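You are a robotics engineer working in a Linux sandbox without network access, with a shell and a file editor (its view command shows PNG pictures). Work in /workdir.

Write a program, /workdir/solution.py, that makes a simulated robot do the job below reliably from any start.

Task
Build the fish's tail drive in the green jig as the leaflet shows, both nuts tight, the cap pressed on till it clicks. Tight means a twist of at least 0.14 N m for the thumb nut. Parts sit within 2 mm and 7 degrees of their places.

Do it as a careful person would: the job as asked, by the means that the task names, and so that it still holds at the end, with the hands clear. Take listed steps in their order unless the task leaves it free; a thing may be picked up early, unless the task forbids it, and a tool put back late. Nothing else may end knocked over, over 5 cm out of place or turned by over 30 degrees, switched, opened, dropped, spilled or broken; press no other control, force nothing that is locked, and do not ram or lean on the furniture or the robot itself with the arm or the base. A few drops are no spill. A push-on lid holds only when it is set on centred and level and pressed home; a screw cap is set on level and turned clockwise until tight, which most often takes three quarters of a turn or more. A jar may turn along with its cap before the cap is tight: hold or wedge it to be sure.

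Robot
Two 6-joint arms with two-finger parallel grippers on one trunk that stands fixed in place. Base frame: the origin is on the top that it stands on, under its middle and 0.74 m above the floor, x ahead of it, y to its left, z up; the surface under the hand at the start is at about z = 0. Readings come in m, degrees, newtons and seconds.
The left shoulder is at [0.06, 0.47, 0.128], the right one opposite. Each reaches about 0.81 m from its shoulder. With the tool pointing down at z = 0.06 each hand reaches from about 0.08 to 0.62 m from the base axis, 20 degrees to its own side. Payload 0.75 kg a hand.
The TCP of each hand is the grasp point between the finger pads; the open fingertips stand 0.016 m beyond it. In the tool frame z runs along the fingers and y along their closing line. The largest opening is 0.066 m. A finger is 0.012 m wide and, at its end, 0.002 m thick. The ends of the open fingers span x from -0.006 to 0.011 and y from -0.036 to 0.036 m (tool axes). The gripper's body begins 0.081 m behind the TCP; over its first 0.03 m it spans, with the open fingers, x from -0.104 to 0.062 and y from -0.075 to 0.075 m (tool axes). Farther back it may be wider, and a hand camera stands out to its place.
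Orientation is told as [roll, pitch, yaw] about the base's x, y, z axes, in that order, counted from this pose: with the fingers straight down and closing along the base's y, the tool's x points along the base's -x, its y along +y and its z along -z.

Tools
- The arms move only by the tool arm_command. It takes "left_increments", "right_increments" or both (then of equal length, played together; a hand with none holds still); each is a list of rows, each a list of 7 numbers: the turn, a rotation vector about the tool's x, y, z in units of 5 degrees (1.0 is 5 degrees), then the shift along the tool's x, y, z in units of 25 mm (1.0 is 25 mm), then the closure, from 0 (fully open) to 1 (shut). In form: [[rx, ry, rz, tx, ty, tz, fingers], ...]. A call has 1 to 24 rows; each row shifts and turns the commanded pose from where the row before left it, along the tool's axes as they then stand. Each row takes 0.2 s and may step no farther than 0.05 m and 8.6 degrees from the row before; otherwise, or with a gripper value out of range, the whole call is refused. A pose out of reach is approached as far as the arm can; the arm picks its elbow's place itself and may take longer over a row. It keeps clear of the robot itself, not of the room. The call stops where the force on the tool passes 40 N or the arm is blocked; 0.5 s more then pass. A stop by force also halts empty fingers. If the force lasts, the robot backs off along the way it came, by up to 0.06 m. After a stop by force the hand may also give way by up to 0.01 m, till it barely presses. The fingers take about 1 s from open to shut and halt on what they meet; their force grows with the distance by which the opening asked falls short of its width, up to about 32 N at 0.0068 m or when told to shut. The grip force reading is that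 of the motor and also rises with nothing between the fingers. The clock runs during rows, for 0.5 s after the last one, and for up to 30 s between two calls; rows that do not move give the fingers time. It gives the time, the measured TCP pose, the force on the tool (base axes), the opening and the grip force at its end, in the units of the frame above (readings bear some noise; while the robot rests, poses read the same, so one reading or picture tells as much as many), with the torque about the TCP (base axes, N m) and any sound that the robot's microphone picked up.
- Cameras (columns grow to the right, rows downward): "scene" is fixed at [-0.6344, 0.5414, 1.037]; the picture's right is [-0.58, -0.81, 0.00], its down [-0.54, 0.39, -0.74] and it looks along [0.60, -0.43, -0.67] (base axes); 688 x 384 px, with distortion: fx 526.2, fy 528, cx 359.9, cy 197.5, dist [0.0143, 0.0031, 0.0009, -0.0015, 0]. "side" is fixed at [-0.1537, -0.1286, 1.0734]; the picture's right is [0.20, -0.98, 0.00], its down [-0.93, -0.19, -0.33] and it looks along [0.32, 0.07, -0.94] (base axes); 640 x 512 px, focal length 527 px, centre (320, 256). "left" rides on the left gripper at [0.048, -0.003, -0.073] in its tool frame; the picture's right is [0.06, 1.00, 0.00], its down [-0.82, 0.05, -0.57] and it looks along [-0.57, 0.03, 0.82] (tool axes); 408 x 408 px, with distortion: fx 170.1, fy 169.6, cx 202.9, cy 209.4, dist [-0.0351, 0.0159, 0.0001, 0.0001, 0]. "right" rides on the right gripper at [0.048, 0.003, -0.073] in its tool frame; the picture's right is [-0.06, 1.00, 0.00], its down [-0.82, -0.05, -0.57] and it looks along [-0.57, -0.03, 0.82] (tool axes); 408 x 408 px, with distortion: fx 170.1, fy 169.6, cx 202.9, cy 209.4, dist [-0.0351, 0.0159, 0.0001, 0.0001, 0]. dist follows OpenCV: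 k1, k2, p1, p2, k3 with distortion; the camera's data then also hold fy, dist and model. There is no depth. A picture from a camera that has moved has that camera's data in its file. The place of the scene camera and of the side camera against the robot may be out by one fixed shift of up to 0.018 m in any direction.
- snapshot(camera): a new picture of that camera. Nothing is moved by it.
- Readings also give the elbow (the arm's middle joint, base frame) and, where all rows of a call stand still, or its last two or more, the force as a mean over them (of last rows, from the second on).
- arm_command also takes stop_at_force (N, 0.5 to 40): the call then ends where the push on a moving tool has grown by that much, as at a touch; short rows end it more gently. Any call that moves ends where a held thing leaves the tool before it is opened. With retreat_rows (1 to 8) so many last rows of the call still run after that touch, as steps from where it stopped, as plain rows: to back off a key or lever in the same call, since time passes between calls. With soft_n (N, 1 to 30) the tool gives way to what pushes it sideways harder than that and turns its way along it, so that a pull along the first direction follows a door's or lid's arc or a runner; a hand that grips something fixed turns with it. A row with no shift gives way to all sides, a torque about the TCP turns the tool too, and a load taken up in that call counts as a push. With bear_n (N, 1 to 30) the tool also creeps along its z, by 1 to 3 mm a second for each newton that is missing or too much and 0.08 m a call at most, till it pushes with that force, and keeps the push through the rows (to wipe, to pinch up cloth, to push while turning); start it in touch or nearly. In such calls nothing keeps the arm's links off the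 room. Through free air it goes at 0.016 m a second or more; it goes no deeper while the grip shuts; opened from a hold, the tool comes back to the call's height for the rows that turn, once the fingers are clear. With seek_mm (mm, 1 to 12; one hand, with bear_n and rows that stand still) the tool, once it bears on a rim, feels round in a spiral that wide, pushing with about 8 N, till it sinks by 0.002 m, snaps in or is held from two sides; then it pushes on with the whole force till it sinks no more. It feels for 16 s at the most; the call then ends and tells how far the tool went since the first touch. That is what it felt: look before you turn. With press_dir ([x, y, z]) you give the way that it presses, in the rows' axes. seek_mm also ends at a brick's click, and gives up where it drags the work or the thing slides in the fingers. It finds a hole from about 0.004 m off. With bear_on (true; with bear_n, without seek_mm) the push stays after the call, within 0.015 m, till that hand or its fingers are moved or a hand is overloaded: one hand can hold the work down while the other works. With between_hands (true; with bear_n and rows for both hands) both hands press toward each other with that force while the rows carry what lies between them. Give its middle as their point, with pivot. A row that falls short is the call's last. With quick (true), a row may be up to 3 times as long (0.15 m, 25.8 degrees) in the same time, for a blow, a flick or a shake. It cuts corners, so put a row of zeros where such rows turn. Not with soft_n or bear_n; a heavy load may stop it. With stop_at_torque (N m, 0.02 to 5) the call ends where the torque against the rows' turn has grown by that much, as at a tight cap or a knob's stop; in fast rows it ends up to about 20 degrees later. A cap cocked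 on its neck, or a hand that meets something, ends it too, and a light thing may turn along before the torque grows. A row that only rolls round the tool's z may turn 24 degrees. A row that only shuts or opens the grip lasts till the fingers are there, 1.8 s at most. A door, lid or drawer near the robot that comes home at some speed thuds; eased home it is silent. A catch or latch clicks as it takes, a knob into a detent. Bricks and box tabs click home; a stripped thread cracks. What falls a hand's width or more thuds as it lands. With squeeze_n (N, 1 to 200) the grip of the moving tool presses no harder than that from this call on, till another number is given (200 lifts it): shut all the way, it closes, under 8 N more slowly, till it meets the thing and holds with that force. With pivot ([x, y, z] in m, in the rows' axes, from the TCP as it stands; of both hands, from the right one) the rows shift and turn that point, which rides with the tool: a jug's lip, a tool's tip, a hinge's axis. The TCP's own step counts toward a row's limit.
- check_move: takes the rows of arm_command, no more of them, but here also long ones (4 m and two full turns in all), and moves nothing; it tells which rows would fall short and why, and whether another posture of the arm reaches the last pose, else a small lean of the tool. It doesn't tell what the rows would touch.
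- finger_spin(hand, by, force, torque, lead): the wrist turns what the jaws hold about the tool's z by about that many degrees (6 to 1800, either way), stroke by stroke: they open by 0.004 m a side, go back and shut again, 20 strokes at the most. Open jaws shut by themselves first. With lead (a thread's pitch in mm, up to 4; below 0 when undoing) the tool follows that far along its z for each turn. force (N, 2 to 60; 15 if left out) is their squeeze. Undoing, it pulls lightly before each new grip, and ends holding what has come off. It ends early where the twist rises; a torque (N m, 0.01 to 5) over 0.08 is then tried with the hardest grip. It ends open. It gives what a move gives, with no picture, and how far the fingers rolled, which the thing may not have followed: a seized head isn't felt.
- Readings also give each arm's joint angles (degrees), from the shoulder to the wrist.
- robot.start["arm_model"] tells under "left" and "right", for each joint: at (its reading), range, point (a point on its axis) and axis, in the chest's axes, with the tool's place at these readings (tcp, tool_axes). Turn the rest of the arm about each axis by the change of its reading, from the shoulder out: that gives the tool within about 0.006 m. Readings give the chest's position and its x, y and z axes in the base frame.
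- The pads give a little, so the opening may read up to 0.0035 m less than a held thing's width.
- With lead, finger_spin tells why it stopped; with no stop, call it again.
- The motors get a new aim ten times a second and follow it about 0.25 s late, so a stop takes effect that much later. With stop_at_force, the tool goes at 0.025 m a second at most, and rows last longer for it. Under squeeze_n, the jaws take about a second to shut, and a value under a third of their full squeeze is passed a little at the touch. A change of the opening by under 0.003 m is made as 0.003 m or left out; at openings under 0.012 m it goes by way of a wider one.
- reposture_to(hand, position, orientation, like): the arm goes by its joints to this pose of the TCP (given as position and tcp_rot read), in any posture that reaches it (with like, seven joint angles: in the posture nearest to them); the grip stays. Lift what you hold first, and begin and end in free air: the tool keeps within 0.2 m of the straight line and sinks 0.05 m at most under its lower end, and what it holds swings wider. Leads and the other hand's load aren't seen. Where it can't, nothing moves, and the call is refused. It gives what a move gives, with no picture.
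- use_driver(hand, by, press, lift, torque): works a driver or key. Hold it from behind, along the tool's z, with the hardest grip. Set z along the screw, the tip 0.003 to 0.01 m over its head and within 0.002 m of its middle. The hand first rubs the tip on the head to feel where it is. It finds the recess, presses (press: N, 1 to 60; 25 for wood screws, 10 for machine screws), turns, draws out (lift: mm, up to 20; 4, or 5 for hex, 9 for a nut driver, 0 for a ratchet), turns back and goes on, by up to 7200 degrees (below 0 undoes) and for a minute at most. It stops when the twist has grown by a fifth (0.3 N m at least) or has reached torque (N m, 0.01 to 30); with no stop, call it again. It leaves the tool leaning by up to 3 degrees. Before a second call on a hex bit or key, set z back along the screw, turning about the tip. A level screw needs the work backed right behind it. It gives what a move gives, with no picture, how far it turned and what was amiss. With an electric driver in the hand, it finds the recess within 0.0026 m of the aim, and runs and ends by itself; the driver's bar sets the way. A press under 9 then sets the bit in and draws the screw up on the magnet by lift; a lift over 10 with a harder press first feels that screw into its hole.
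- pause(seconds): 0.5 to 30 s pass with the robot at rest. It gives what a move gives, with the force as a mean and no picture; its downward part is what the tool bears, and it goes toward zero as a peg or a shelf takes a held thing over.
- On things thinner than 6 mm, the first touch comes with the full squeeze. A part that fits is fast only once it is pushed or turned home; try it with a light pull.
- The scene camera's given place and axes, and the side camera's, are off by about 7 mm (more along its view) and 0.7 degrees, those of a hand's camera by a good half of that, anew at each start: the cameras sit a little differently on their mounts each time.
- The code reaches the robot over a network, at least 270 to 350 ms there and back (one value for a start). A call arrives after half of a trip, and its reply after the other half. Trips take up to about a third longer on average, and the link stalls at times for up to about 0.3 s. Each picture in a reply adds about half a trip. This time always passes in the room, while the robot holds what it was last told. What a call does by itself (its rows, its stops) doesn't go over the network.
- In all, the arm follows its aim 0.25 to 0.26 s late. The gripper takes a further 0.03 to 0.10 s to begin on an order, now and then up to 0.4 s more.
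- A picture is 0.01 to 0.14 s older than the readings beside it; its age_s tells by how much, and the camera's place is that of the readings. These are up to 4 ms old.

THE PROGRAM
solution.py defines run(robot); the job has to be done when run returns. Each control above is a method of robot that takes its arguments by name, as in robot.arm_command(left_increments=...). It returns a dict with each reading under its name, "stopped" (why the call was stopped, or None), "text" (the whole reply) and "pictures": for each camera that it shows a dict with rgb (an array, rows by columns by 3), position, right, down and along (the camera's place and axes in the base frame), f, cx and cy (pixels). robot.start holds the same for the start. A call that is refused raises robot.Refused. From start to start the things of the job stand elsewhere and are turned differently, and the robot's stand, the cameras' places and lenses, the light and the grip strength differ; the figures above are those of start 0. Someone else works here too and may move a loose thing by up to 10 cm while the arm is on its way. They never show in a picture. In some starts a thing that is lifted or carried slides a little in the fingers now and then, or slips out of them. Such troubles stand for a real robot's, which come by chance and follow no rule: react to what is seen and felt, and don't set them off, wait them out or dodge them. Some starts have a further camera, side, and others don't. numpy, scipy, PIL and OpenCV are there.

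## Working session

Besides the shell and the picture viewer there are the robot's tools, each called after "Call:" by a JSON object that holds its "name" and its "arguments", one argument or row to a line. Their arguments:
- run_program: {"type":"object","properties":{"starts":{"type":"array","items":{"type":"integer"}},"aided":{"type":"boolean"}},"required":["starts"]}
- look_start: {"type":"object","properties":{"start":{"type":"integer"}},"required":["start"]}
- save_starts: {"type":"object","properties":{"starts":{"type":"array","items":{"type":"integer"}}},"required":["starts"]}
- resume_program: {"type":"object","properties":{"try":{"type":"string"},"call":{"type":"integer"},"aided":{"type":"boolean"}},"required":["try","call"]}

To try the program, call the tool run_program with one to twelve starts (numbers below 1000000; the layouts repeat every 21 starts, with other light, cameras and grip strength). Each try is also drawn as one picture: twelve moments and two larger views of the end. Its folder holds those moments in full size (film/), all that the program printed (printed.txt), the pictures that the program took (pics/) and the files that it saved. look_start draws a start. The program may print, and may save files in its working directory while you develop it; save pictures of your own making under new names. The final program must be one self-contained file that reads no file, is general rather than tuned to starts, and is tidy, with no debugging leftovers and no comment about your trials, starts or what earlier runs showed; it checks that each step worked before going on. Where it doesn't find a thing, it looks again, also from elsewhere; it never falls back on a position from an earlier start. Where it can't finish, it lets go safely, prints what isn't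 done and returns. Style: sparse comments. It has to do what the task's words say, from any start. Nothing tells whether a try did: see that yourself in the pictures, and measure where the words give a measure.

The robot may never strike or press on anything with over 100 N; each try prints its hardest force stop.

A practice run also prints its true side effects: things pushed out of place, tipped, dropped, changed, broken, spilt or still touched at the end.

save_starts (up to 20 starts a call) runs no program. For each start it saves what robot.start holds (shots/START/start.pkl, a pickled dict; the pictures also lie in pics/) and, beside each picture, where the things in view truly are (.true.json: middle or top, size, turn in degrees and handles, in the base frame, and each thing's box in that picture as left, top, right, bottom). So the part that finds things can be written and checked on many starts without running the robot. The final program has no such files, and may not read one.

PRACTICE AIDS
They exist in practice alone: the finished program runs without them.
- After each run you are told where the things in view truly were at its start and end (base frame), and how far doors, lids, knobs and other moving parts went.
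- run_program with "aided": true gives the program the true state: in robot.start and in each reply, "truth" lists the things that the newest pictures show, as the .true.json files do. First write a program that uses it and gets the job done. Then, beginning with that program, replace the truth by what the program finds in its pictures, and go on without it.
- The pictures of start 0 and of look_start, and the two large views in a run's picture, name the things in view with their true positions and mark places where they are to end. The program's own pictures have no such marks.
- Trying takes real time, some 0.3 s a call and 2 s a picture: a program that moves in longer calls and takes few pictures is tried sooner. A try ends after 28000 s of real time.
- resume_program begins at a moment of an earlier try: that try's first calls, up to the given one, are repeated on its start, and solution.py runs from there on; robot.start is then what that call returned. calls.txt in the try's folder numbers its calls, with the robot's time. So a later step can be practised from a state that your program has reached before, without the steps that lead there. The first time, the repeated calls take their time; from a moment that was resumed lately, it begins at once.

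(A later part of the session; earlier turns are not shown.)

```bash
cd /workdir; ls; ls src dev; wc -l src/*.py dev/*.py; cat solution.py
```

```text
dev
pics
runs
shots
solution.py
src
start0
tab.py
v
dev:
__pycache__
an1.py
an2.py
an3.py
an4.py
an5.py
an6.py
b1.py
b2.py
b3.py
bundle.py
c1.py
c2.py
cache_004.pkl
cache_007.pkl
cache_008_start1.pkl
cache_011_start25.pkl
cache_011_start4.pkl
cache_011_start46.pkl
cal_011_start25.pkl
cal_011_start4.pkl
cal_011_start46.pkl
crops.py
data.py
data2.py
dims.pkl
exp1.py
f2.py
f3.py
f_chassis.py
f_jig.py
f_small.py
fin_fit.pkl
fin_pose.pkl
finger.pkl
finger2.pkl
g1.py
g_arm_old.py
harness.py
k1.py
k2.py
kin.py
lib.py
models0.py
mounts.pkl
new_arm.pkl
new_chassis.pkl
new_crown.pkl
new_middle.pkl
new_motor.pkl
new_nut.pkl
new_sector.pkl
p1.py
p2.py
p3.py
p4.py
p5.py
p6.py
p7.py
parts0.py
plot.py
shape.py
sheet.py
t1.py
t10.py
t11.py
t2.py
t3.py
t4.py
t5.py
t6.py
t7.py
t8.py
t9.py
x0.py

src:
a_geom.py
b_mesh.py
c_parts.py
d_fit.py
e_search.py
f_chain.py
g_arm.py
h_sight.py
i_space.py
j_survey.py
    84 src/a_geom.py
   107 src/b_mesh.py
   182 src/c_parts.py
   245 src/d_fit.py
   136 src/e_search.py
    76 src/f_chain.py
   169 src/g_arm.py
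   196 src/h_sight.py
   136 src/i_space.py
   104 src/j_survey.py
    18 dev/an1.py
    12 dev/an2.py
    16 dev/an3.py
     9 dev/an4.py
    10 dev/an5.py
    17 dev/an6.py
    32 dev/b1.py
    16 dev/b2.py
    16 dev/b3.py
    49 dev/bundle.py
    17 dev/c1.py
    40 dev/c2.py
     9 dev/crops.py
    46 dev/data.py
    29 dev/data2.py
   133 dev/exp1.py
    15 dev/f2.py
    12 dev/f3.py
     8 dev/f_chassis.py
    11 dev/f_jig.py
    16 dev/f_small.py
    12 dev/g1.py
   197 dev/g_arm_old.py
    53 dev/harness.py
     8 dev/k1.py
    11 dev/k2.py
    31 dev/kin.py
    19 dev/lib.py
   108 dev/models0.py
    17 dev/p1.py
     9 dev/p2.py
    17 dev/p3.py
     8 dev/p4.py
    25 dev/p5.py
    26 dev/p6.py
     4 dev/p7.py
    10 dev/parts0.py
    14 dev/plot.py
    54 dev/shape.py
    18 dev/sheet.py
    11 dev/t1.py
    13 dev/t10.py
     7 dev/t11.py
    11 dev/t2.py
     4 dev/t3.py
    31 dev/t4.py
    22 dev/t5.py
    14 dev/t6.py
    27 dev/t7.py
    13 dev/t8.py
    18 dev/t9.py
    34 dev/x0.py
  2812 total
exec(open('/workdir/dev/harness.py').read()); exec(open('/workdir/dev/exp1.py').read())
def run(robot):
    job=resume(robot,'031','sector'); L,R=job.arms
    for n in job.done[1:]: job.things[n]=job.things['chassis']@seat(n)@flat(0,0,0,yaw_of(job.things[n])-yaw_of(job.things['chassis']))
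    try:
        pick(job,R,'bridge',np.pi); a=R; T=hover(job,R); n='bridge'
        a.straight(shift(z=.027)@T@inv(a.load[1])); P(wmiss(a,T))
        ok=insert(job,a,T,pecks=1); P(ok); release(job,a,T); save_state(job,'bridge')
    finally: dump(job)
```

```bash
cd /workdir; cat src/a_geom.py src/b_mesh.py src/c_parts.py
```

```text
"""Builds the fish's tail drive in the green jig.

Every part is located by fitting a rendered model to pictures of the hand cameras. The same
fits calibrate the arms, and tell after each step whether the part has gone home.
"""
import copy

import cv2
import numpy as np
from scipy import sparse
from scipy.linalg import block_diag
from scipy.spatial.transform import Rotation

MM = 0.001
DEG = np.pi / 180
DOWN = np.diag([-1.0, 1.0, -1.0])
UP = np.array([0.0, 0.0, 1.0])


# ---------------------------------------------------------------- geometry

def turn(v):
    return cv2.Rodrigues(np.asarray(v, float))[0]


def turn_vector(R):
    return Rotation.from_matrix(R).as_rotvec()


def spin(angle):
    return turn([0, 0, angle])


def pose(R=None, p=(0, 0, 0)):
    T = np.eye(4)
    if R is not None:
        T[:3, :3] = R
    T[:3, 3] = p
    return T


def shift(x=0.0, y=0.0, z=0.0):
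    return pose(None, (x, y, z))


def flat(x, y, z, yaw):
    return pose(spin(yaw), (x, y, z))


def inv(T):
    return pose(T[:3, :3].T, -T[:3, :3].T @ T[:3, 3])


def twist(v):
    return pose(turn(v[3:6]), v[:3])


def untwist(T):
    return np.r_[T[:3, 3], turn_vector(T[:3, :3])]


def apply(T, points):
    return np.asarray(points, float) @ T[:3, :3].T + T[:3, 3]


def yaw_of(T):
    return np.arctan2(T[1, 0] - T[0, 1], T[0, 0] + T[1, 1])


def tilt_of(T):
    return np.arccos(np.clip(T[2, 2], -1, 1))


def wrap(angle, period=2 * np.pi):
    return (angle + period / 2) % period - period / 2


def norm(v):
    return float(np.linalg.norm(v))


def jacobian(function, x, step=1e-6):
    base = function(x)
    return base, np.stack([(function(x + step * e) - base) / step for e in np.eye(len(x))], -1)


# ---------------------------------------------------------------- meshes (sizes in mm)

class Mesh:
    """Quads, each with shading terms whose colours are fitted to the picture."""

    def __init__(self, paint):
        self.paint = paint
        self.faces, self.terms, self.paints = [], [], []

    def quad(self, group, corners, smooth=False):
        v = np.array(corners, float)
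        n = np.cross(v[2] - v[0], v[3] - v[1])
        if norm(n) < 1e-9:
            return
        n /= norm(n)
        if smooth and abs(n[2]) < 0.95:
            terms = {(group, 'side'): 1.0, (group, 'x'): n[0], (group, 'y'): n[1]}
        else:
            terms = {(group, *np.round(n * 1.4).astype(int).tolist()): 1.0}
        self.faces.append(v * MM)
        self.terms.append(terms)
        self.paints.append(self.paint)

    def band(self, group, lower, upper, smooth=False):
        for i in range(len(lower)):
            j = (i + 1) % len(lower)
            self.quad(group, [lower[i], lower[j], upper[j], upper[i]], smooth)

    def lid(self, group, loop):
        for i in range(1, len(loop) - 1, 2):
            self.quad(group, [loop[0], loop[i], loop[i + 1], loop[min(i + 2, len(loop) - 1)]])

    def loft(self, group, loops, smooth=False):
        for lower, upper in zip(loops, loops[1:]):
            self.band(group, lower, upper, smooth)
        self.lid(group, loops[-1])
        self.lid(group, loops[0][::-1])

    def box(self, group, x0, x1, y0, y1, z0, z1):
        (x0, x1), (y0, y1) = sorted((x0, x1)), sorted((y0, y1))
        outline = [(x0, y0), (x1, y0), (x1, y1), (x0, y1)]
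        self.loft(group, [lift(outline, z0), lift(outline, z1)])

    def lathe(self, group, x, y, profile, n=16):
        self.loft(group, [lift(circle(r, n, x, y), z) for r, z in profile], True)

    def ring(self, group, outer, inner, z0, z1, smooth=True, walls=True):
        if walls:
            self.band(group, lift(outer, z0), lift(outer, z1), smooth)
        self.band(group, lift(outer, z1), lift(inner, z1))
        self.band(group + ' bore', lift(inner, z1), lift(inner, z0), smooth)
        self.band(group, lift(inner, z0), lift(outer, z0))

    def pierced(self, group, length, width, height, holes):
        """A bar along x; each hole is (x, outline about that x)."""
        rim = [(-length / 2, -width / 2), (length / 2, -width / 2), (length / 2, width / 2), (-length / 2, width / 2)]
        self.band(group, lift(rim, 0), lift(rim, height))
        cuts = [-length / 2]
        for x, outline in holes:
            half = np.abs(outline).max() + 0.5
            cell = outline / np.abs(outline).max(1)[:, None] * [half, width / 2]
            self.ring(group, cell + [x, 0], outline + [x, 0], 0, height, len(outline) > 4, False)
            cuts += [x - half, x + half]
        cuts.append(length / 2)
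        for x0, x1 in zip(cuts[::2], cuts[1::2]):
            self.quad(group, lift([(x0, -width / 2), (x1, -width / 2), (x1, width / 2), (x0, width / 2)], height))

    def finish(self):
        self.faces, self.paints = np.array(self.faces), np.array(self.paints)
        self.keys = list(dict.fromkeys(k for terms in self.terms for k in terms))
        self.shading = np.array([[terms.get(k, 0.0) for k in self.keys] for terms in self.terms], np.float32)
        _, first, group = np.unique(self.shading, axis=0, return_index=True, return_inverse=True)
        self.alike = first[group.ravel()]
        corners = self.faces.reshape(-1, 3)
        self.low, self.high = corners.min(0), corners.max(0)
        self.points = np.unique(corners.round(4), axis=0)
        pitch = np.clip(norm(self.high - self.low) / 25, 3 * MM, 15 * MM)
        cloud = [self.points]
        for a, b, c, d in self.faces:
            u, v = (np.linspace(0, 1, int(max(norm(p - q), norm(r - s)) / pitch) + 2)[:, None]
                    for p, q, r, s in ((a, b, d, c), (a, d, b, c)))
            cloud.append(((a + u * (b - a)) * (1 - v[:, None]) + (d + u * (c - d)) * v[:, None]).reshape(-1, 3))
        cloud = np.concatenate(cloud)
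        self.cloud = cloud[np.unique(np.round(cloud / pitch), axis=0, return_index=True)[1]]
        return self


def lift(outline, z):
    return np.c_[np.asarray(outline, float), np.full(len(outline), float(z))]


def circle(r, n, x=0.0, y=0.0):
    a = np.arange(n) * 2 * np.pi / n
    r = r / np.cos(np.pi / n) ** (2 / 3)
    return np.c_[x + r * np.cos(a), y + r * np.sin(a)]


def toothed(root, tip, teeth, first=0, count=None):
    steps = np.arange(first, first + (count or teeth))[:, None] + [-0.32, -0.15, 0.15, 0.32]
    a = steps.ravel() * 2 * np.pi / teeth
    return np.tile([root, tip, tip, root], len(steps))[:, None] * np.c_[np.cos(a), np.sin(a)]


def shrunk(outline, r):
    return r * outline / np.linalg.norm(outline, axis=1)[:, None]


def finger_mesh(side):
    # height, front edge, back edge, inner face, outer face
    levels = [(-84.1, 15.4, -24.6, 10.1, 25.0), (-59.4, 19.4, -18.7, 7.55, 25.0), (-57.2, 24.4, -23.7, 7.3, 25.0),
              (-54.1, 26.7, -25.9, 7.0, 25.6), (-50.6, 27.5, -25.9, 6.63, 25.5), (-47.0, 27.3, -24.7, 6.27, 24.9),
              (-43.5, 23.4, -23.3, 5.9, 24.3), (-38.9, 19.1, -21.5, 5.44, 25.95), (15.8, 8.42, -1.57, -0.18, 1.59)]
    loops = [lift([(front, side * inner), (front, side * outer), (back, side * outer), (back, side * inner)][::side], z)
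             for z, front, back, inner, outer in levels]
    m = Mesh('black')
    for i, (lower, upper) in enumerate(zip(loops, loops[1:])):
        for k in range(4):
            m.quad('inner' if k == 3 else f'rim {i}', [lower[k], lower[(k + 1) % 4], upper[(k + 1) % 4], upper[k]])
    m.lid('tip', loops[-1])
    return m.finish()


def jig_mesh():
    m = Mesh('green')
    m.box('plate', -91.6, 91.6, -37.85, 37.85, 0.5, 10)
    for s in (-1, 1):
        m.box(f'wall {s}', s * 80.9, s * 86.65, -32.65, 32.65, 10, 15.4)
        for k in (-1, 1):
            m.box(f'wall {s}', s * 50.3, s * 80.9, k * 26.9, k * 32.65, 10, 15.4)
        m.box(f'tab {s}', s * 91.6, s * 113.7, -12.1, 12.1, 0.5, 4.6)
    m.paint = 'none'
    for s in (-1, 1):
        m.lathe(f'screw {s}', s * 103.9, 0, [(4.6, 4.6), (4.6, 7.3)])
    return m.finish()


def pin(r, z0, z1):
    return [(r, z0), (r, z1 - 0.7), (r - 0.6, z1)]


def chassis_mesh():
    m = Mesh('grey')
    m.box('plate', -80, 80, -26.05, 26.05, 0, 4)
    for k in (-1, 1):
        m.box(f'rail {k}', -29.5, 29.5, k * 26.05, k * 23.1, 4, 12.3)
        m.lathe(f'post {k}', k * 71.1, 0, [(5.5, 4), (5.5, 28.9)])
        m.lathe('stop', 47.4, k * 8.4, [(1.8, 4), (1.8, 24)], 12)
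        m.box('side', -61.1, -55.2, k * 10.8, k * 13.2, 4, 10.5)
        m.box('side', -36.4, -30.5, k * 10.8, k * 13.2, 4, 10.5)
        m.box('front', -30.5, -28.1, k * 4.8, k * 13.2, 4, 11)
    m.box('back', -63.5, -61.1, -13.2, 13.2, 4, 12)
    for x, foot, top in ((-12.5, 4, 15.6), (7.5, 11, 23.6), (34.5, 18.3, 28.6)):
        if foot > 4:
            m.lathe(f'boss {x}', x, 0, [(4.2, 4), (4.2, foot)])
        m.lathe(f'pin {x}', x, 0, pin(2, foot, top), 12)
    m.paint = 'steel'
    for k in (-1, 1):
        m.lathe(f'stud {k}', k * 71.1, 0, pin(2.8, 28.9, 46.9))
    return m.finish()


def motor_mesh():
    def along(outline, *ends):
        return [np.c_[np.full(len(outline), x), outline[:, 0], outline[:, 1] + 7.5] for x in ends]

    def can(r, half):
        a = np.arcsin(half / r) * np.linspace(-1, 1, 4)
        side = r * np.c_[np.cos(a), np.sin(a)]
        return np.r_[side, -side]

    m = Mesh('red')
    m.loft('end', along(can(9.75, 7.3), -19.25, -15.3))
    m.paint = 'steel'
    m.loft('can', along(can(9.95, 7.5), -15.3, 9.5))
    m.loft('shaft', along(circle(1, 6), 9.5, 13.5))
    m.paint = 'brass'
    m.loft('pinion', along(circle(3.08, 10), 13.5, 19))
    return m.finish()


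def gear_mesh(paint, teeth, pitch, top):
    m = Mesh(paint)
    outline = toothed(pitch - 1.05, pitch + 1, teeth)
    roots = np.stack([outline[0::4], outline[3::4]], 1).reshape(-1, 2)
    m.band('teeth', lift(outline, 0), lift(outline, 4.1))
    for k in range(0, len(outline), 4):
        m.quad('wheel', lift(outline[k:k + 4], 4.1))
    m.band('wheel', lift(roots, 4.1), lift(shrunk(roots, 4), 4.1))
    m.lid('wheel', lift(circle(pitch - 1, 16), 0)[::-1])
    m.ring('pinion', circle(5.25, 16), circle(2.15, 16), 4.1, top)
    return m.finish()


def sector_mesh():
    m = Mesh('red')
    outline, apex = -toothed(21.05, 22.9, 360 / 8.15, -4, 9), (5.7, 0)
    loop = np.r_[outline, [apex]]
    m.band('teeth', lift(loop, 0), lift(loop, 3.8))
    for k in range(0, len(outline), 4):
        m.quad('sector', lift(outline[k:k + 4], 3.8))
        m.quad('sector', lift([apex, outline[k], outline[k + 3], outline[min(k + 4, len(outline) - 1)]], 3.8))
    m.lathe('hub', 0, 0, [(6.33, 0), (6.33, 17.8)])
    m.box('tail', 0, 16.8, -2.9, 2.9, 0, 3.75)
    m.box('square', -3.97, 3.97, -3.97, 3.97, 17.8, 24.5)
    m.lathe('peg', 0, 0, pin(2.35, 24.5, 33.7), 12)
    return m.finish()


def bridge_mesh():
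    m = Mesh('black')
    m.pierced('bar', 159.8, 23.95, 5.8, [(-71.1, circle(3.3, 16)), (34.5, circle(7.05, 16)), (71.1, circle(3.3, 16))])
    return m.finish()


def rest_mesh():
    m = Mesh('wood')
    for k in (-1, 1):
        m.box(f'foot {k}', k * 57.3, k * 47.7, -24.8, 24.8, 0, 12)
    m.box('spine', -47.7, 47.7, -8, 8, 0, 11)
    return m.finish()


def nut_mesh():
    m = Mesh('brass')
    m.lathe('collar', 0, 0, [(8.4, 0), (8.4, 4.3)])
    m.band('knurl', lift(circle(10.55, 24), 4.3), lift(circle(10.55, 24), 15.8), True)
    m.band('top', lift(circle(10.55, 24), 15.8), lift(circle(4.1, 24), 15.8))
    m.paint = 'none'
    m.band('sink', lift(circle(4.1, 24), 15.8), lift(circle(3.25, 24), 14.9), True)
    m.band('bore', lift(circle(3.25, 24), 14.9), lift(circle(3.25, 24), 0), True)
    return m.finish()


def arm_mesh():
    m = Mesh('white')
    m.pierced('bar', 90, 16.3, 8.5, [(0, 4.05 * np.array([(1, 1), (-1, 1), (-1, -1), (1, -1.0)]))])
    for k in (-1, 1):
        m.lathe(f'peg {k}', k * 37, 0, pin(2.15, 8.5, 22.5), 12)
    return m.finish()


def cap_mesh():
    m = Mesh('blue')
    m.lathe('cap', 0, 0, [(7, 0), (7, 11.3), (5.5, 12.6)], 24)
    return m.finish()


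def stand_mesh():
    m = Mesh('wood')
    m.box('block', -54.8, 54.8, -29.8, 29.8, 0, 12)
    m.paint = 'none'
    for k in (-1, 1):
        m.lathe('pin', k * 37, 0, [(1.8, 12), (1.8, 24)], 8)
    return m.finish()


def fin_mesh():
    def upright(outline, y):
        return np.array([(x, y, z) for x, z in outline])

    m = Mesh('orange')
    section = [(-5.9, 20), (5.9, 20), (5.9, 29.7), (4.5, 31.1), (-4.5, 31.1), (-5.9, 29.7)]
    m.loft('bar', [np.array([(x, y, z) for y, z in section]) for x in (-43.2, 43.2)])
    foot, tip, knee = (43, 31.1), (99.4, 162.6), (47.4, 142.6)
    half = [(0, 31.1), foot, tip, knee, (0, 133.5)]
    for k in (-1, 1):
        m.lathe(f'socket {k}', k * 37, 0, [(5.5, 0), (5.5, 20)])
        m.loft(f'rib {k}', [lift(circle(1.45, 4, k * x, 0), z) for x, z in (foot, tip)])
        outline = np.array(half) * [k, 1]
        for side in (-1, 1):
            for piece in ([0, 1, 3, 4], [1, 2, 3, 3]):
                m.quad('sail', upright(outline[piece], -0.5 * side)[::side * k])
        for edge in (outline[2:4], outline[3:5]):
            m.quad('rim', np.r_[upright(edge, 0.5), upright(edge[::-1], -0.5)][::k])
    return m.finish()


def leaflet_mesh():
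    m = Mesh('white')
    m.loft('card', [np.array([(x, -96, 0), (x, 96, 0), (x, 1, 265), (x, -1, 265)]) for x in (-210, 210)])
    return m.finish()


FINGERS = [finger_mesh(1), finger_mesh(-1)]
MESH = dict(jig=jig_mesh(), chassis=chassis_mesh(), motor=motor_mesh(), crown=gear_mesh('white', 28, 13.05, 15.9),
            middle=gear_mesh('blue', 32, 15, 15.1), sector=sector_mesh(), bridge=bridge_mesh(), rest=rest_mesh(),
            nut=nut_mesh(), arm=arm_mesh(), cap=cap_mesh(), stand=stand_mesh(), fin=fin_mesh(), leaflet=leaflet_mesh())
```

```bash
cd /workdir; cat src/d_fit.py src/e_search.py
```

```text
# ---------------------------------------------------------------- rendering and model fitting

class View:
    """An undistorted picture."""

    def __init__(self, picture, blur=0.7):
        self.f, self.cx, self.cy = (float(picture[k]) for k in ('f', 'cx', 'cy'))
        rgb = np.asarray(picture['rgb'])[:, :, :3].astype(np.float32)
        self.h, self.w = rgb.shape[:2]
        ideal = np.array([[self.f, 0, self.cx], [0, self.f, self.cy], [0, 0, 1]])
        real = ideal.copy()
        real[1, 1] = picture.get('fy', self.f)
        maps = cv2.initUndistortRectifyMap(real, np.asarray(picture.get('dist', np.zeros(5)), float), None,
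                                           ideal, (self.w, self.h), cv2.CV_32FC1)
        self.rgb = cv2.remap(rgb, *maps, cv2.INTER_CUBIC, borderMode=cv2.BORDER_REPLICATE)
        axes = np.array([picture['right'], picture['down'], picture['along']], float).T
        u, _, vt = np.linalg.svd(axes)
        self.given = pose(u @ vt, picture['position'])
        self.blur, self.maps = blur, {}

    def project(self, points):
        points = np.asarray(points, float)
        return points[..., :2] / np.maximum(points[..., 2:], 1e-3) * self.f + [self.cx, self.cy]

    def ray(self, u, v):
        return np.array([(u - self.cx) / self.f, (v - self.cy) / self.f, 1.0])

    def window(self, points, margin):
        points = points[points[:, 2] > 0.01]
        if not len(points):
            return None
        uv = self.project(points)
        x0, y0 = np.maximum(np.floor(uv.min(0) - margin), 0).astype(int)
        x1, y1 = np.minimum(np.ceil(uv.max(0) + margin), [self.w, self.h]).astype(int)
        return (x0, y0, x1 - x0, y1 - y0) if min(x1 - x0, y1 - y0) > 4 else None


def spread(counts):
    owner = np.repeat(np.arange(len(counts)), counts)
    return owner, np.arange(len(owner)) - np.repeat(np.cumsum(counts) - counts, counts)


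def raster(view, quads, window, fine):
    """Index of the nearest quad (0 for none, else index + 1) and inverse depth, at `fine` samples a pixel."""
    w, h = int(window[2] * fine), int(window[3] * fine)
    step = 1 / (fine * view.f)
    x0 = (window[0] - 0.5 - view.cx) / view.f + step / 2
    y0 = (window[1] - 0.5 - view.cy) / view.f + step / 2
    normal = np.cross(quads[:, 2] - quads[:, 0], quads[:, 3] - quads[:, 1])
    offset = (normal * quads[:, 0]).sum(1)
    shown = np.flatnonzero((offset < -1e-13) & (quads[:, :, 2].max(1) > 0.005))
    q, plane = quads[shown], normal[shown] / offset[shown, None]
    rows = (q[:, :, 1] / np.maximum(q[:, :, 2], 1e-6) - y0) / step
    behind = q[:, :, 2].min(1) < 0.001
    top = np.where(behind, 0, np.ceil(rows.min(1)).clip(0, h)).astype(int)
    end = np.where(behind, h, (np.floor(rows.max(1)) + 1).clip(0, h)).astype(int)
    face, row = spread(np.maximum(end - top, 0))
    row += top[face]
    y = y0 + row * step
    edges = np.cross(np.roll(q, -1, 1), q)[face]
    a, rest = edges[:, :, 0], edges[:, :, 1] * y[:, None] + edges[:, :, 2]
    a = np.where(np.abs(a) < 1e-20, 1e-20, a)
    bound = np.where(np.abs(edges).sum(2) > 0, (-rest / a - x0) / step, -1.0)
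    left = np.ceil(np.where(a > 0, bound, -1).max(1)).clip(0, w).astype(int)
    right = (np.floor(np.where(a < 0, bound, w).min(1)) + 1).clip(0, w).astype(int)
    counts = np.maximum(right - left, 0)
    run = np.arange(counts.sum()) - np.repeat(np.cumsum(counts) - counts, counts)
    near = plane[face, 0] * (x0 + left * step) + plane[face, 1] * y + plane[face, 2]
    start = (np.clip(near * 2 ** 24, 0, 2 ** 40).astype(np.int64) << 14) + shown[face] + 1
    slope = np.clip(plane[face, 0] * step * 2 ** 24, -2 ** 30, 2 ** 30).astype(np.int64) << 14
    buffer = np.zeros(w * h, np.int64)
    np.maximum.at(buffer, np.repeat(row * w + left, counts) + run,
                  np.repeat(start, counts) + np.repeat(slope, counts) * run)
    buffer = buffer.reshape(h, w)
    return (buffer & 0x3FFF).astype(np.int32), (buffer >> 14).astype(np.float32) / 2 ** 24


def smooth(image, sigma):
    if sigma < 0.2:
        return image
    return cv2.GaussianBlur(image, (0, 0), sigma, borderType=cv2.BORDER_REPLICATE).reshape(image.shape)


class Match:
    """Compares the edges of rendered bodies, each a (mesh, pose in the camera), with a picture."""

    def __init__(self, view, bodies, window, scale=1, fine=3):
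        self.view, self.bodies, self.scale, self.fine = view, bodies, scale, fine
        x0, y0 = window[:2]
        self.w, self.h = w, h = max(window[2] // scale, 1), max(window[3] // scale, 1)
        self.window = (x0, y0, w * scale, h * scale)
        quads = np.concatenate([apply(T, mesh.faces) for mesh, T in bodies])
        index, self.nearness = raster(view, quads, self.window, fine / scale + 1e-9)
        starts = np.cumsum([1] + [len(mesh.faces) for mesh, _ in bodies])
        self.alike = np.concatenate([[0]] + [mesh.alike + k for (mesh, _), k in zip(bodies, starts)]).astype(np.int32)
        self.index = self.alike[index]
        self.owner = np.r_[-1, np.repeat(np.arange(len(bodies)), [len(mesh.faces) for mesh, _ in bodies])]
        self.shading = sparse.block_diag([np.zeros((1, 1))] + [m.shading for m, _ in bodies], 'csr', np.float32)
        self.picture = cv2.resize(view.rgb[y0:y0 + h * scale, x0:x0 + w * scale], (w, h),
                                  interpolation=cv2.INTER_AREA)
        self.sigma = np.hypot(view.blur / scale, 0.5)
        self.edges = self.find_edges()
        marks = np.zeros(h * w, np.uint8)
        for edge in self.edges:
            marks[edge[0]] = 1
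        self.used = np.flatnonzero(cv2.dilate(marks.reshape(h, w), np.ones((5, 5), np.uint8)))
        self.solve_colours()

    def find_edges(self):
        found = []
        for axis, (dy, dx) in enumerate(((0, 1), (1, 0))):
            rows, cols = self.index.shape
            y, x = np.nonzero(self.index[:rows - dy, :cols - dx] != self.index[dy:, dx:])
            a, b = self.index[y, x], self.index[y + dy, x + dx]
            na, nb = self.nearness[y, x], self.nearness[y + dy, x + dx]
            owner = self.owner[np.where(na > nb, a, b)]
            u = (x + 0.5 + dx / 2) * self.scale / self.fine + self.window[0] - 0.5
            v = (y + 0.5 + dy / 2) * self.scale / self.fine + self.window[1] - 0.5
            cell = y // self.fine * self.w + x // self.fine
            across = (x + dx) // self.fine + (y + dy) // self.fine * self.w
            found.append((cell, across, a, b, owner, (u - self.view.cx) / self.view.f,
                          (v - self.view.cy) / self.view.f, np.maximum(na, nb), axis))
        return found

    def band_pass(self, image, sigma):
        low = smooth(image, sigma)
        return (low - smooth(low, 1.6)).reshape(self.w * self.h, -1)[self.used]

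    def coverage(self):
        n = self.fine
        by_pixel = self.index.reshape(self.h, n, self.w, n).transpose(0, 2, 1, 3).ravel()
        return sparse.csr_matrix((np.full(len(by_pixel), 1 / n ** 2, np.float32), by_pixel,
                                  np.arange(0, len(by_pixel) + 1, n * n)), (self.w * self.h, len(self.owner)))

    def solve_colours(self):
        self.seen = self.band_pass(self.picture, 0.5)
        self.colours = np.zeros((len(self.owner), 3), np.float32)
        self.error, self.weight, self.noise = self.seen, np.ones(len(self.used), np.float32), 1.0
        self.cover = self.coverage()
        terms = (self.cover @ self.shading).tocsc()
        present = np.flatnonzero(np.diff(terms.indptr))
        if not len(present) or len(self.used) < 20:
            return
        basis = self.band_pass(terms[:, present].toarray(order='C').reshape(self.h, self.w, -1), self.sigma)
        for _ in range(3):
            weighted = basis.T * self.weight
            solution = np.linalg.solve(weighted @ basis + 0.01 * np.eye(len(present)), weighted @ self.seen)
            self.error = self.seen - basis @ solution.astype(np.float32)
            power = (self.error ** 2).mean(1)
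            self.noise = max(float(np.sqrt(np.median(power))) * 1.3, 0.15)
            local = np.zeros(self.h * self.w, np.float32)
            local[self.used] = power
            local = smooth(local.reshape(self.h, self.w), 1.2).ravel()[self.used]
            self.weight = 1 / (1 + local / (2 * self.noise) ** 2)
        self.colours = (self.shading[:, present] @ solution).astype(np.float32)

    def slopes(self, body):
        """Change of the band-passed rendering with a twist of that body in the camera frame."""
        total = np.zeros((self.h * self.w, 18), np.float32)
        for cell, across, a, b, owner, x, y, near, axis in self.edges:
            k = np.flatnonzero(owner == body)
            x, y, near, zero = x[k], y[k], near[k], np.zeros(len(k))
            flow = ([near, zero, -x * near, -x * y, 1 + x * x, -y] if axis == 0 else
                    [zero, near, -y * near, -1 - y * y, x * y, x])
            jump = (self.colours[a[k]] - self.colours[b[k]]) * (self.view.f / self.scale / self.fine / 2)
            change = (jump[:, :, None] * np.stack(flow, 1)[:, None, :]).reshape(-1, 18).astype(np.float32)
            both = sparse.csc_matrix((np.ones(2 * len(k), np.float32), np.c_[cell[k], across[k]].ravel(),
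                                      np.arange(0, 2 * len(k) + 1, 2)), (self.h * self.w, len(k)))
            total += both @ change
        return self.band_pass(total.reshape(self.h, self.w, 18), self.sigma).reshape(-1, 6)

    def mask(self, body):
        return (self.cover @ (self.owner == body).astype(np.float32)).reshape(self.h, self.w)

    def gain(self):
        """Edge energy that the rendering explains."""
        return float((self.seen ** 2).sum() - (self.error ** 2).sum())

    def share(self, body):
        """Part of the edge energy along that body's edges that the rendering explains."""
        near = np.zeros(self.h * self.w, np.float32)
        for edge in self.edges:
            near[edge[0][edge[4] == body]] = 1
        near = cv2.dilate(near.reshape(self.h, self.w), np.ones((3, 3), np.uint8)).ravel()[self.used]
        return float(1 - (near @ (self.error ** 2).sum(1) + 1) / (near @ (self.seen ** 2).sum(1) + 1))


class Shot:
    """A view, the meshes in it, and their poses in the camera as a function of the unknowns."""

    def __init__(self, view, meshes, poses, framed=(0,), limit=None):
        self.view, self.meshes, self.poses, self.framed, self.limit = view, meshes, poses, framed, limit

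    def match(self, x, scale=1, window=None):
        placed = self.poses(x)
        window = window or self.frame(x, scale)
        if window is None:
            return None
        fine = 4 if window[2] * window[3] < 12000 * scale ** 2 else 3
        return Match(self.view, list(zip(self.meshes, placed)), window, scale, fine)

    def frame(self, x, scale=1):
        placed = self.poses(x)
        points = np.concatenate([apply(placed[i], self.meshes[i].points) for i in self.framed])
        window = self.view.window(points, 5 * scale + 2)
        if window and self.limit:
            x0, y0 = np.maximum(window[:2], self.limit[:2])
            x1, y1 = np.minimum(np.add(window[:2], window[2:]), np.add(self.limit[:2], self.limit[2:]))
            window = (x0, y0, x1 - x0, y1 - y0) if min(x1 - x0, y1 - y0) > 4 else None
        return window

    def equations(self, x, scale):
        self.last = match = self.match(x, scale)
        if match is None or len(match.used) < 20:
            return 0.0, 0.0
        placed = self.poses(x)
        moved = [self.poses(x + 1e-6 * e) for e in np.eye(len(x))]
        J = np.zeros((3 * len(match.used), len(x)), np.float32)
        for body, T in enumerate(placed):
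            D = np.array([m[body] @ inv(T) - np.eye(4) for m in moved]) / 1e-6
            chain = np.stack([D[:, 0, 3], D[:, 1, 3], D[:, 2, 3], D[:, 2, 1], D[:, 0, 2], D[:, 1, 0]])
            if np.abs(chain).max() > 1e-4:
                J += match.slopes(body) @ chain.astype(np.float32)
        # Neighbouring pixels and the three colours are far from independent.
        weighted = J.T * (np.repeat(match.weight, 3) / (match.noise ** 2 * 40))
        return (weighted @ J).astype(float), (weighted @ match.error.ravel()).astype(float)


def fit(shots, sigma, start=None, scales=(2, 1), rounds=8):
    """Gauss-Newton for unknowns with a prior of zero and the given spread; gives them and their information."""
    sigma = np.asarray(sigma, float)
    prior = np.diag(sigma ** -2.0) if sigma.ndim == 1 else np.linalg.inv(sigma)
    x = np.zeros(len(sigma)) if start is None else np.array(start, float)
    H = np.zeros_like(prior)
    for scale in scales:
        for _ in range(rounds):
            parts = [shot.equations(x, scale) for shot in shots]
            H = sum(p[0] for p in parts) + np.zeros_like(prior)
            step = np.linalg.solve(H + prior, sum(p[1] for p in parts) - prior @ x)
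            x = x + 1.2 * step
            if step @ (H + prior) @ step < (0.5 if scale == scales[-1] else 3.0):
                break
    return x, H


# ---------------------------------------------------------------- search by colour

# Limits of warmth, greenness and lightness against the table; each rises over its first and falls over its last pair.
PAINTS = {
    'green': ((-0.3, -0.2, 0.25, 0.4), (0.08, 0.2, 8, 9), (-9, -8, 8, 9)),
    'grey': ((0.04, 0.1, 0.26, 0.36), (-0.14, -0.1, 0.02, 0.05), (-2.0, -1.6, -0.15, 0.0)),
    'black': ((-0.2, -0.1, 0.3, 0.45), (-0.15, -0.1, 0.06, 0.1), (-9, -8, -0.75, -0.4)),
    'white': ((0.1, 0.2, 0.4, 0.5), (-0.08, -0.05, 0.06, 0.09), (-0.9, -0.45, 8, 9)),
    'steel': ((0.02, 0.08, 0.35, 0.5), (-0.14, -0.1, 0.04, 0.08), (-1.6, -1.2, 8, 9)),
    'red': ((0.2, 0.45, 8, 9), (-9, -8, -0.22, -0.1), (-9, -8, 8, 9)),
    'blue': ((-9, -8, -0.35, -0.12), (-9, -8, 0.03, 0.08), (-9, -8, 8, 9)),
    'brass': ((0.25, 0.55, 8, 9), (0.06, 0.14, 8, 9), (-9, -8, 8, 9)),
    'wood': ((0.3, 0.5, 1.0, 1.25), (-0.07, -0.02, 0.09, 0.14), (-9, -8, 8, 9)),
    'orange': ((0.65, 0.95, 8, 9), (-0.3, -0.22, 8, 9), (-9, -8, 8, 9)),
}
GLOSSY = ('steel', 'brass', 'orange')


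def tones(rgb):
    r, g, b = np.moveaxis(np.log(np.maximum(rgb, 0) + 8), -1, 0)
    return np.stack([r - b, g - (r + b) / 2, g], -1)


def table_tone(views):
    """The commonest pale tone on the working area."""
    samples = []
    for view in views:
        v, u = np.mgrid[4:view.h:4, 4:view.w:4].reshape(2, -1)
        rays = np.c_[(u - view.cx) / view.f, (v - view.cy) / view.f, np.ones(len(u))] @ view.pose[:3, :3].T
        spot = view.pose[:3, 3] - rays * view.pose[2, 3] / np.minimum(rays[:, 2:], -1e-3)
        tone = tones(smooth(view.rgb, 1.5)[v, u])
        samples.append(tone[(np.abs(spot[:, 0] - 0.18) < 0.18) & (np.abs(spot[:, 1]) < 0.42)
                            & (tone[:, 2] > 4.1) & (tone[:, 0] < 0.12) & (np.abs(tone[:, 1] - 0.03) < 0.08)])
    samples = np.concatenate(samples)
    middle = np.median(samples, 0)
    for _ in range(3):
        middle = np.median(samples[np.abs(samples[:, 0] - middle[0]) < 0.04], 0)
    return middle


def paint_map(view, paint):
    if paint not in view.maps:
        tone = tones(smooth(view.rgb, 0.6)) - view.table
        found = np.prod([np.interp(tone[..., i], limits, (0, 1, 1, 0)) for i, limits in enumerate(PAINTS[paint])], 0)
        if paint in GLOSSY:
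            found = np.maximum(found, (view.rgb[..., 0] > 238) & (tone[..., 2] > 0.2))
        view.maps[paint] = found.astype(np.float32)
    return view.maps[paint]


class Plan:
    """A view turned to look straight down, so that a level at the given height is true to scale."""

    def __init__(self, view, centre, height, reach, step):
        self.step, self.height, self.size = step, height, int(2 * reach / step) + 1
        self.corner = np.array([centre[0] - reach, centre[1] + reach])
        eye = view.pose[:3, 3]
        self.camera = inv(pose(np.diag([1.0, -1.0, -1.0]), eye))
        self.f = (eye[2] - height) / step
        self.cx, self.cy = (eye[0] - self.corner[0]) / step, (self.corner[1] - eye[1]) / step
        v, u = np.mgrid[:self.size, :self.size]
        local = apply(inv(view.pose), self.place(u, v))
        self.lookup = np.where(local[..., 2:] > 0.01, view.project(local), -9).clip(-9, 9999).astype(np.float32)
        self.view, self.maps = view, {}
        self.valid = self.warp(view.free)

    def place(self, u, v):
        return np.stack([self.corner[0] + u * self.step, self.corner[1] - v * self.step, 0 * u + self.height], -1)

    def warp(self, image):
        return cv2.remap(image, self.lookup, None, cv2.INTER_LINEAR)

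    def paint(self, paint):
        if paint not in self.maps:
            self.maps[paint] = self.warp(paint_map(self.view, paint) * self.view.free)
        return self.maps[paint]

    def score(self, mesh, T, reach):
        """Best likeness of the mesh's coloured outline when slid by up to reach, and the pose there."""
        local = apply(self.camera @ T, mesh.points)
        uv = local[:, :2] / np.maximum(local[:, 2:], 0.02) * self.f + [self.cx, self.cy]
        n = int(reach / self.step) + 1
        (x0, y0), (x1, y1) = np.maximum(uv.min(0) - 4, n).astype(int), np.minimum(uv.max(0) + 5, self.size - n).astype(int)
        if min(x1 - x0, y1 - y0) < 4:
            return -1.0, T
        index, _ = raster(self, apply(self.camera @ T, mesh.faces), (x0, y0, x1 - x0, y1 - y0), 1)
        cut = np.s_[y0 - n:y1 + n, x0 - n:x1 + n]
        total = weights = 0
        for paint in np.unique(mesh.paints):
            inside = np.r_[False, mesh.paints == paint][index].astype(np.float32)
            if paint not in PAINTS or inside.sum() < 3:
                continue
            around = cv2.dilate(inside, np.ones((7, 7), np.uint8)) - inside
            (a, seen_a), (b, seen_b) = ([cv2.matchTemplate(image[cut], mask, cv2.TM_CCORR) / (mask.sum() + 1e-3)
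                                         for image in (self.paint(paint), self.valid)] for mask in (inside, around))
            weight = inside.sum() ** 0.25
            total = total + weight * (a / np.maximum(seen_a, 0.7) - b / np.maximum(seen_b, 0.3))
            weights += weight
        if not weights:
            return -1.0, T
        _, best, _, (u, v) = cv2.minMaxLoc(total / weights)
        return best, shift((u - n) * self.step, (n - v) * self.step) @ T


def search(view, mesh, guess, reach, sweep):
    """Slides the mesh within reach and turns it within the sweep; gives (score, pose) of its best few places."""
    size = norm(mesh.high[:2] - mesh.low[:2])
    step = max(size / 70, 0.6 * norm(view.pose[:3, 3] - guess[:3, 3]) / view.f)
    points = apply(guess, mesh.points)
    height = np.median(points[:, 2]) if size < 0.06 else points[:, 2].min() + 0.005
    eye = view.pose[:3, 3]
    shadow = eye + (points - eye) * (eye[2] - height) / np.maximum(eye[2] - points[:, 2:], 0.03)
    span = min(np.linalg.norm(shadow[:, :2] - guess[:2, 3], axis=1).max() * 1.3, 0.35)
    plan = Plan(view, guess[:2, 3], height, span + 2 * reach + 8 * step, step)
    count = int(np.ceil(sweep / (12 * DEG)))
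    turns = (np.arange(count) - (count - 1) / 2) * sweep / count if count else [0.0]
    tried = sorted((plan.score(mesh, guess @ flat(0, 0, 0, a), reach) for a in turns), key=lambda t: -t[0])
    found = []
    for score, T in tried:
        if len(found) < 2 and all(abs(wrap(yaw_of(T) - yaw_of(other))) > 40 * DEG for _, other in found):
            for angle in (6 * DEG, 3 * DEG, 1.5 * DEG) if count else (0.0,):
                score, T = max((plan.score(mesh, T @ flat(0, 0, 0, a), 4 * step) for a in {0.0, angle, -angle}),
                               key=lambda t: t[0])
            found.append((score, T))
    return sorted(found, key=lambda t: -t[0])


def painted(view, meshes):
    """The view reduced to the meshes' paints; fits to it converge from far off."""
    plain = copy.copy(view)
    plain.rgb = np.zeros_like(view.rgb)
    for i, paint in enumerate(sorted({p for mesh in meshes for p in mesh.paints.tolist()} & set(PAINTS))):
        plain.rgb[..., i % 3] += 100 * paint_map(view, paint) * view.free
    return plain
```

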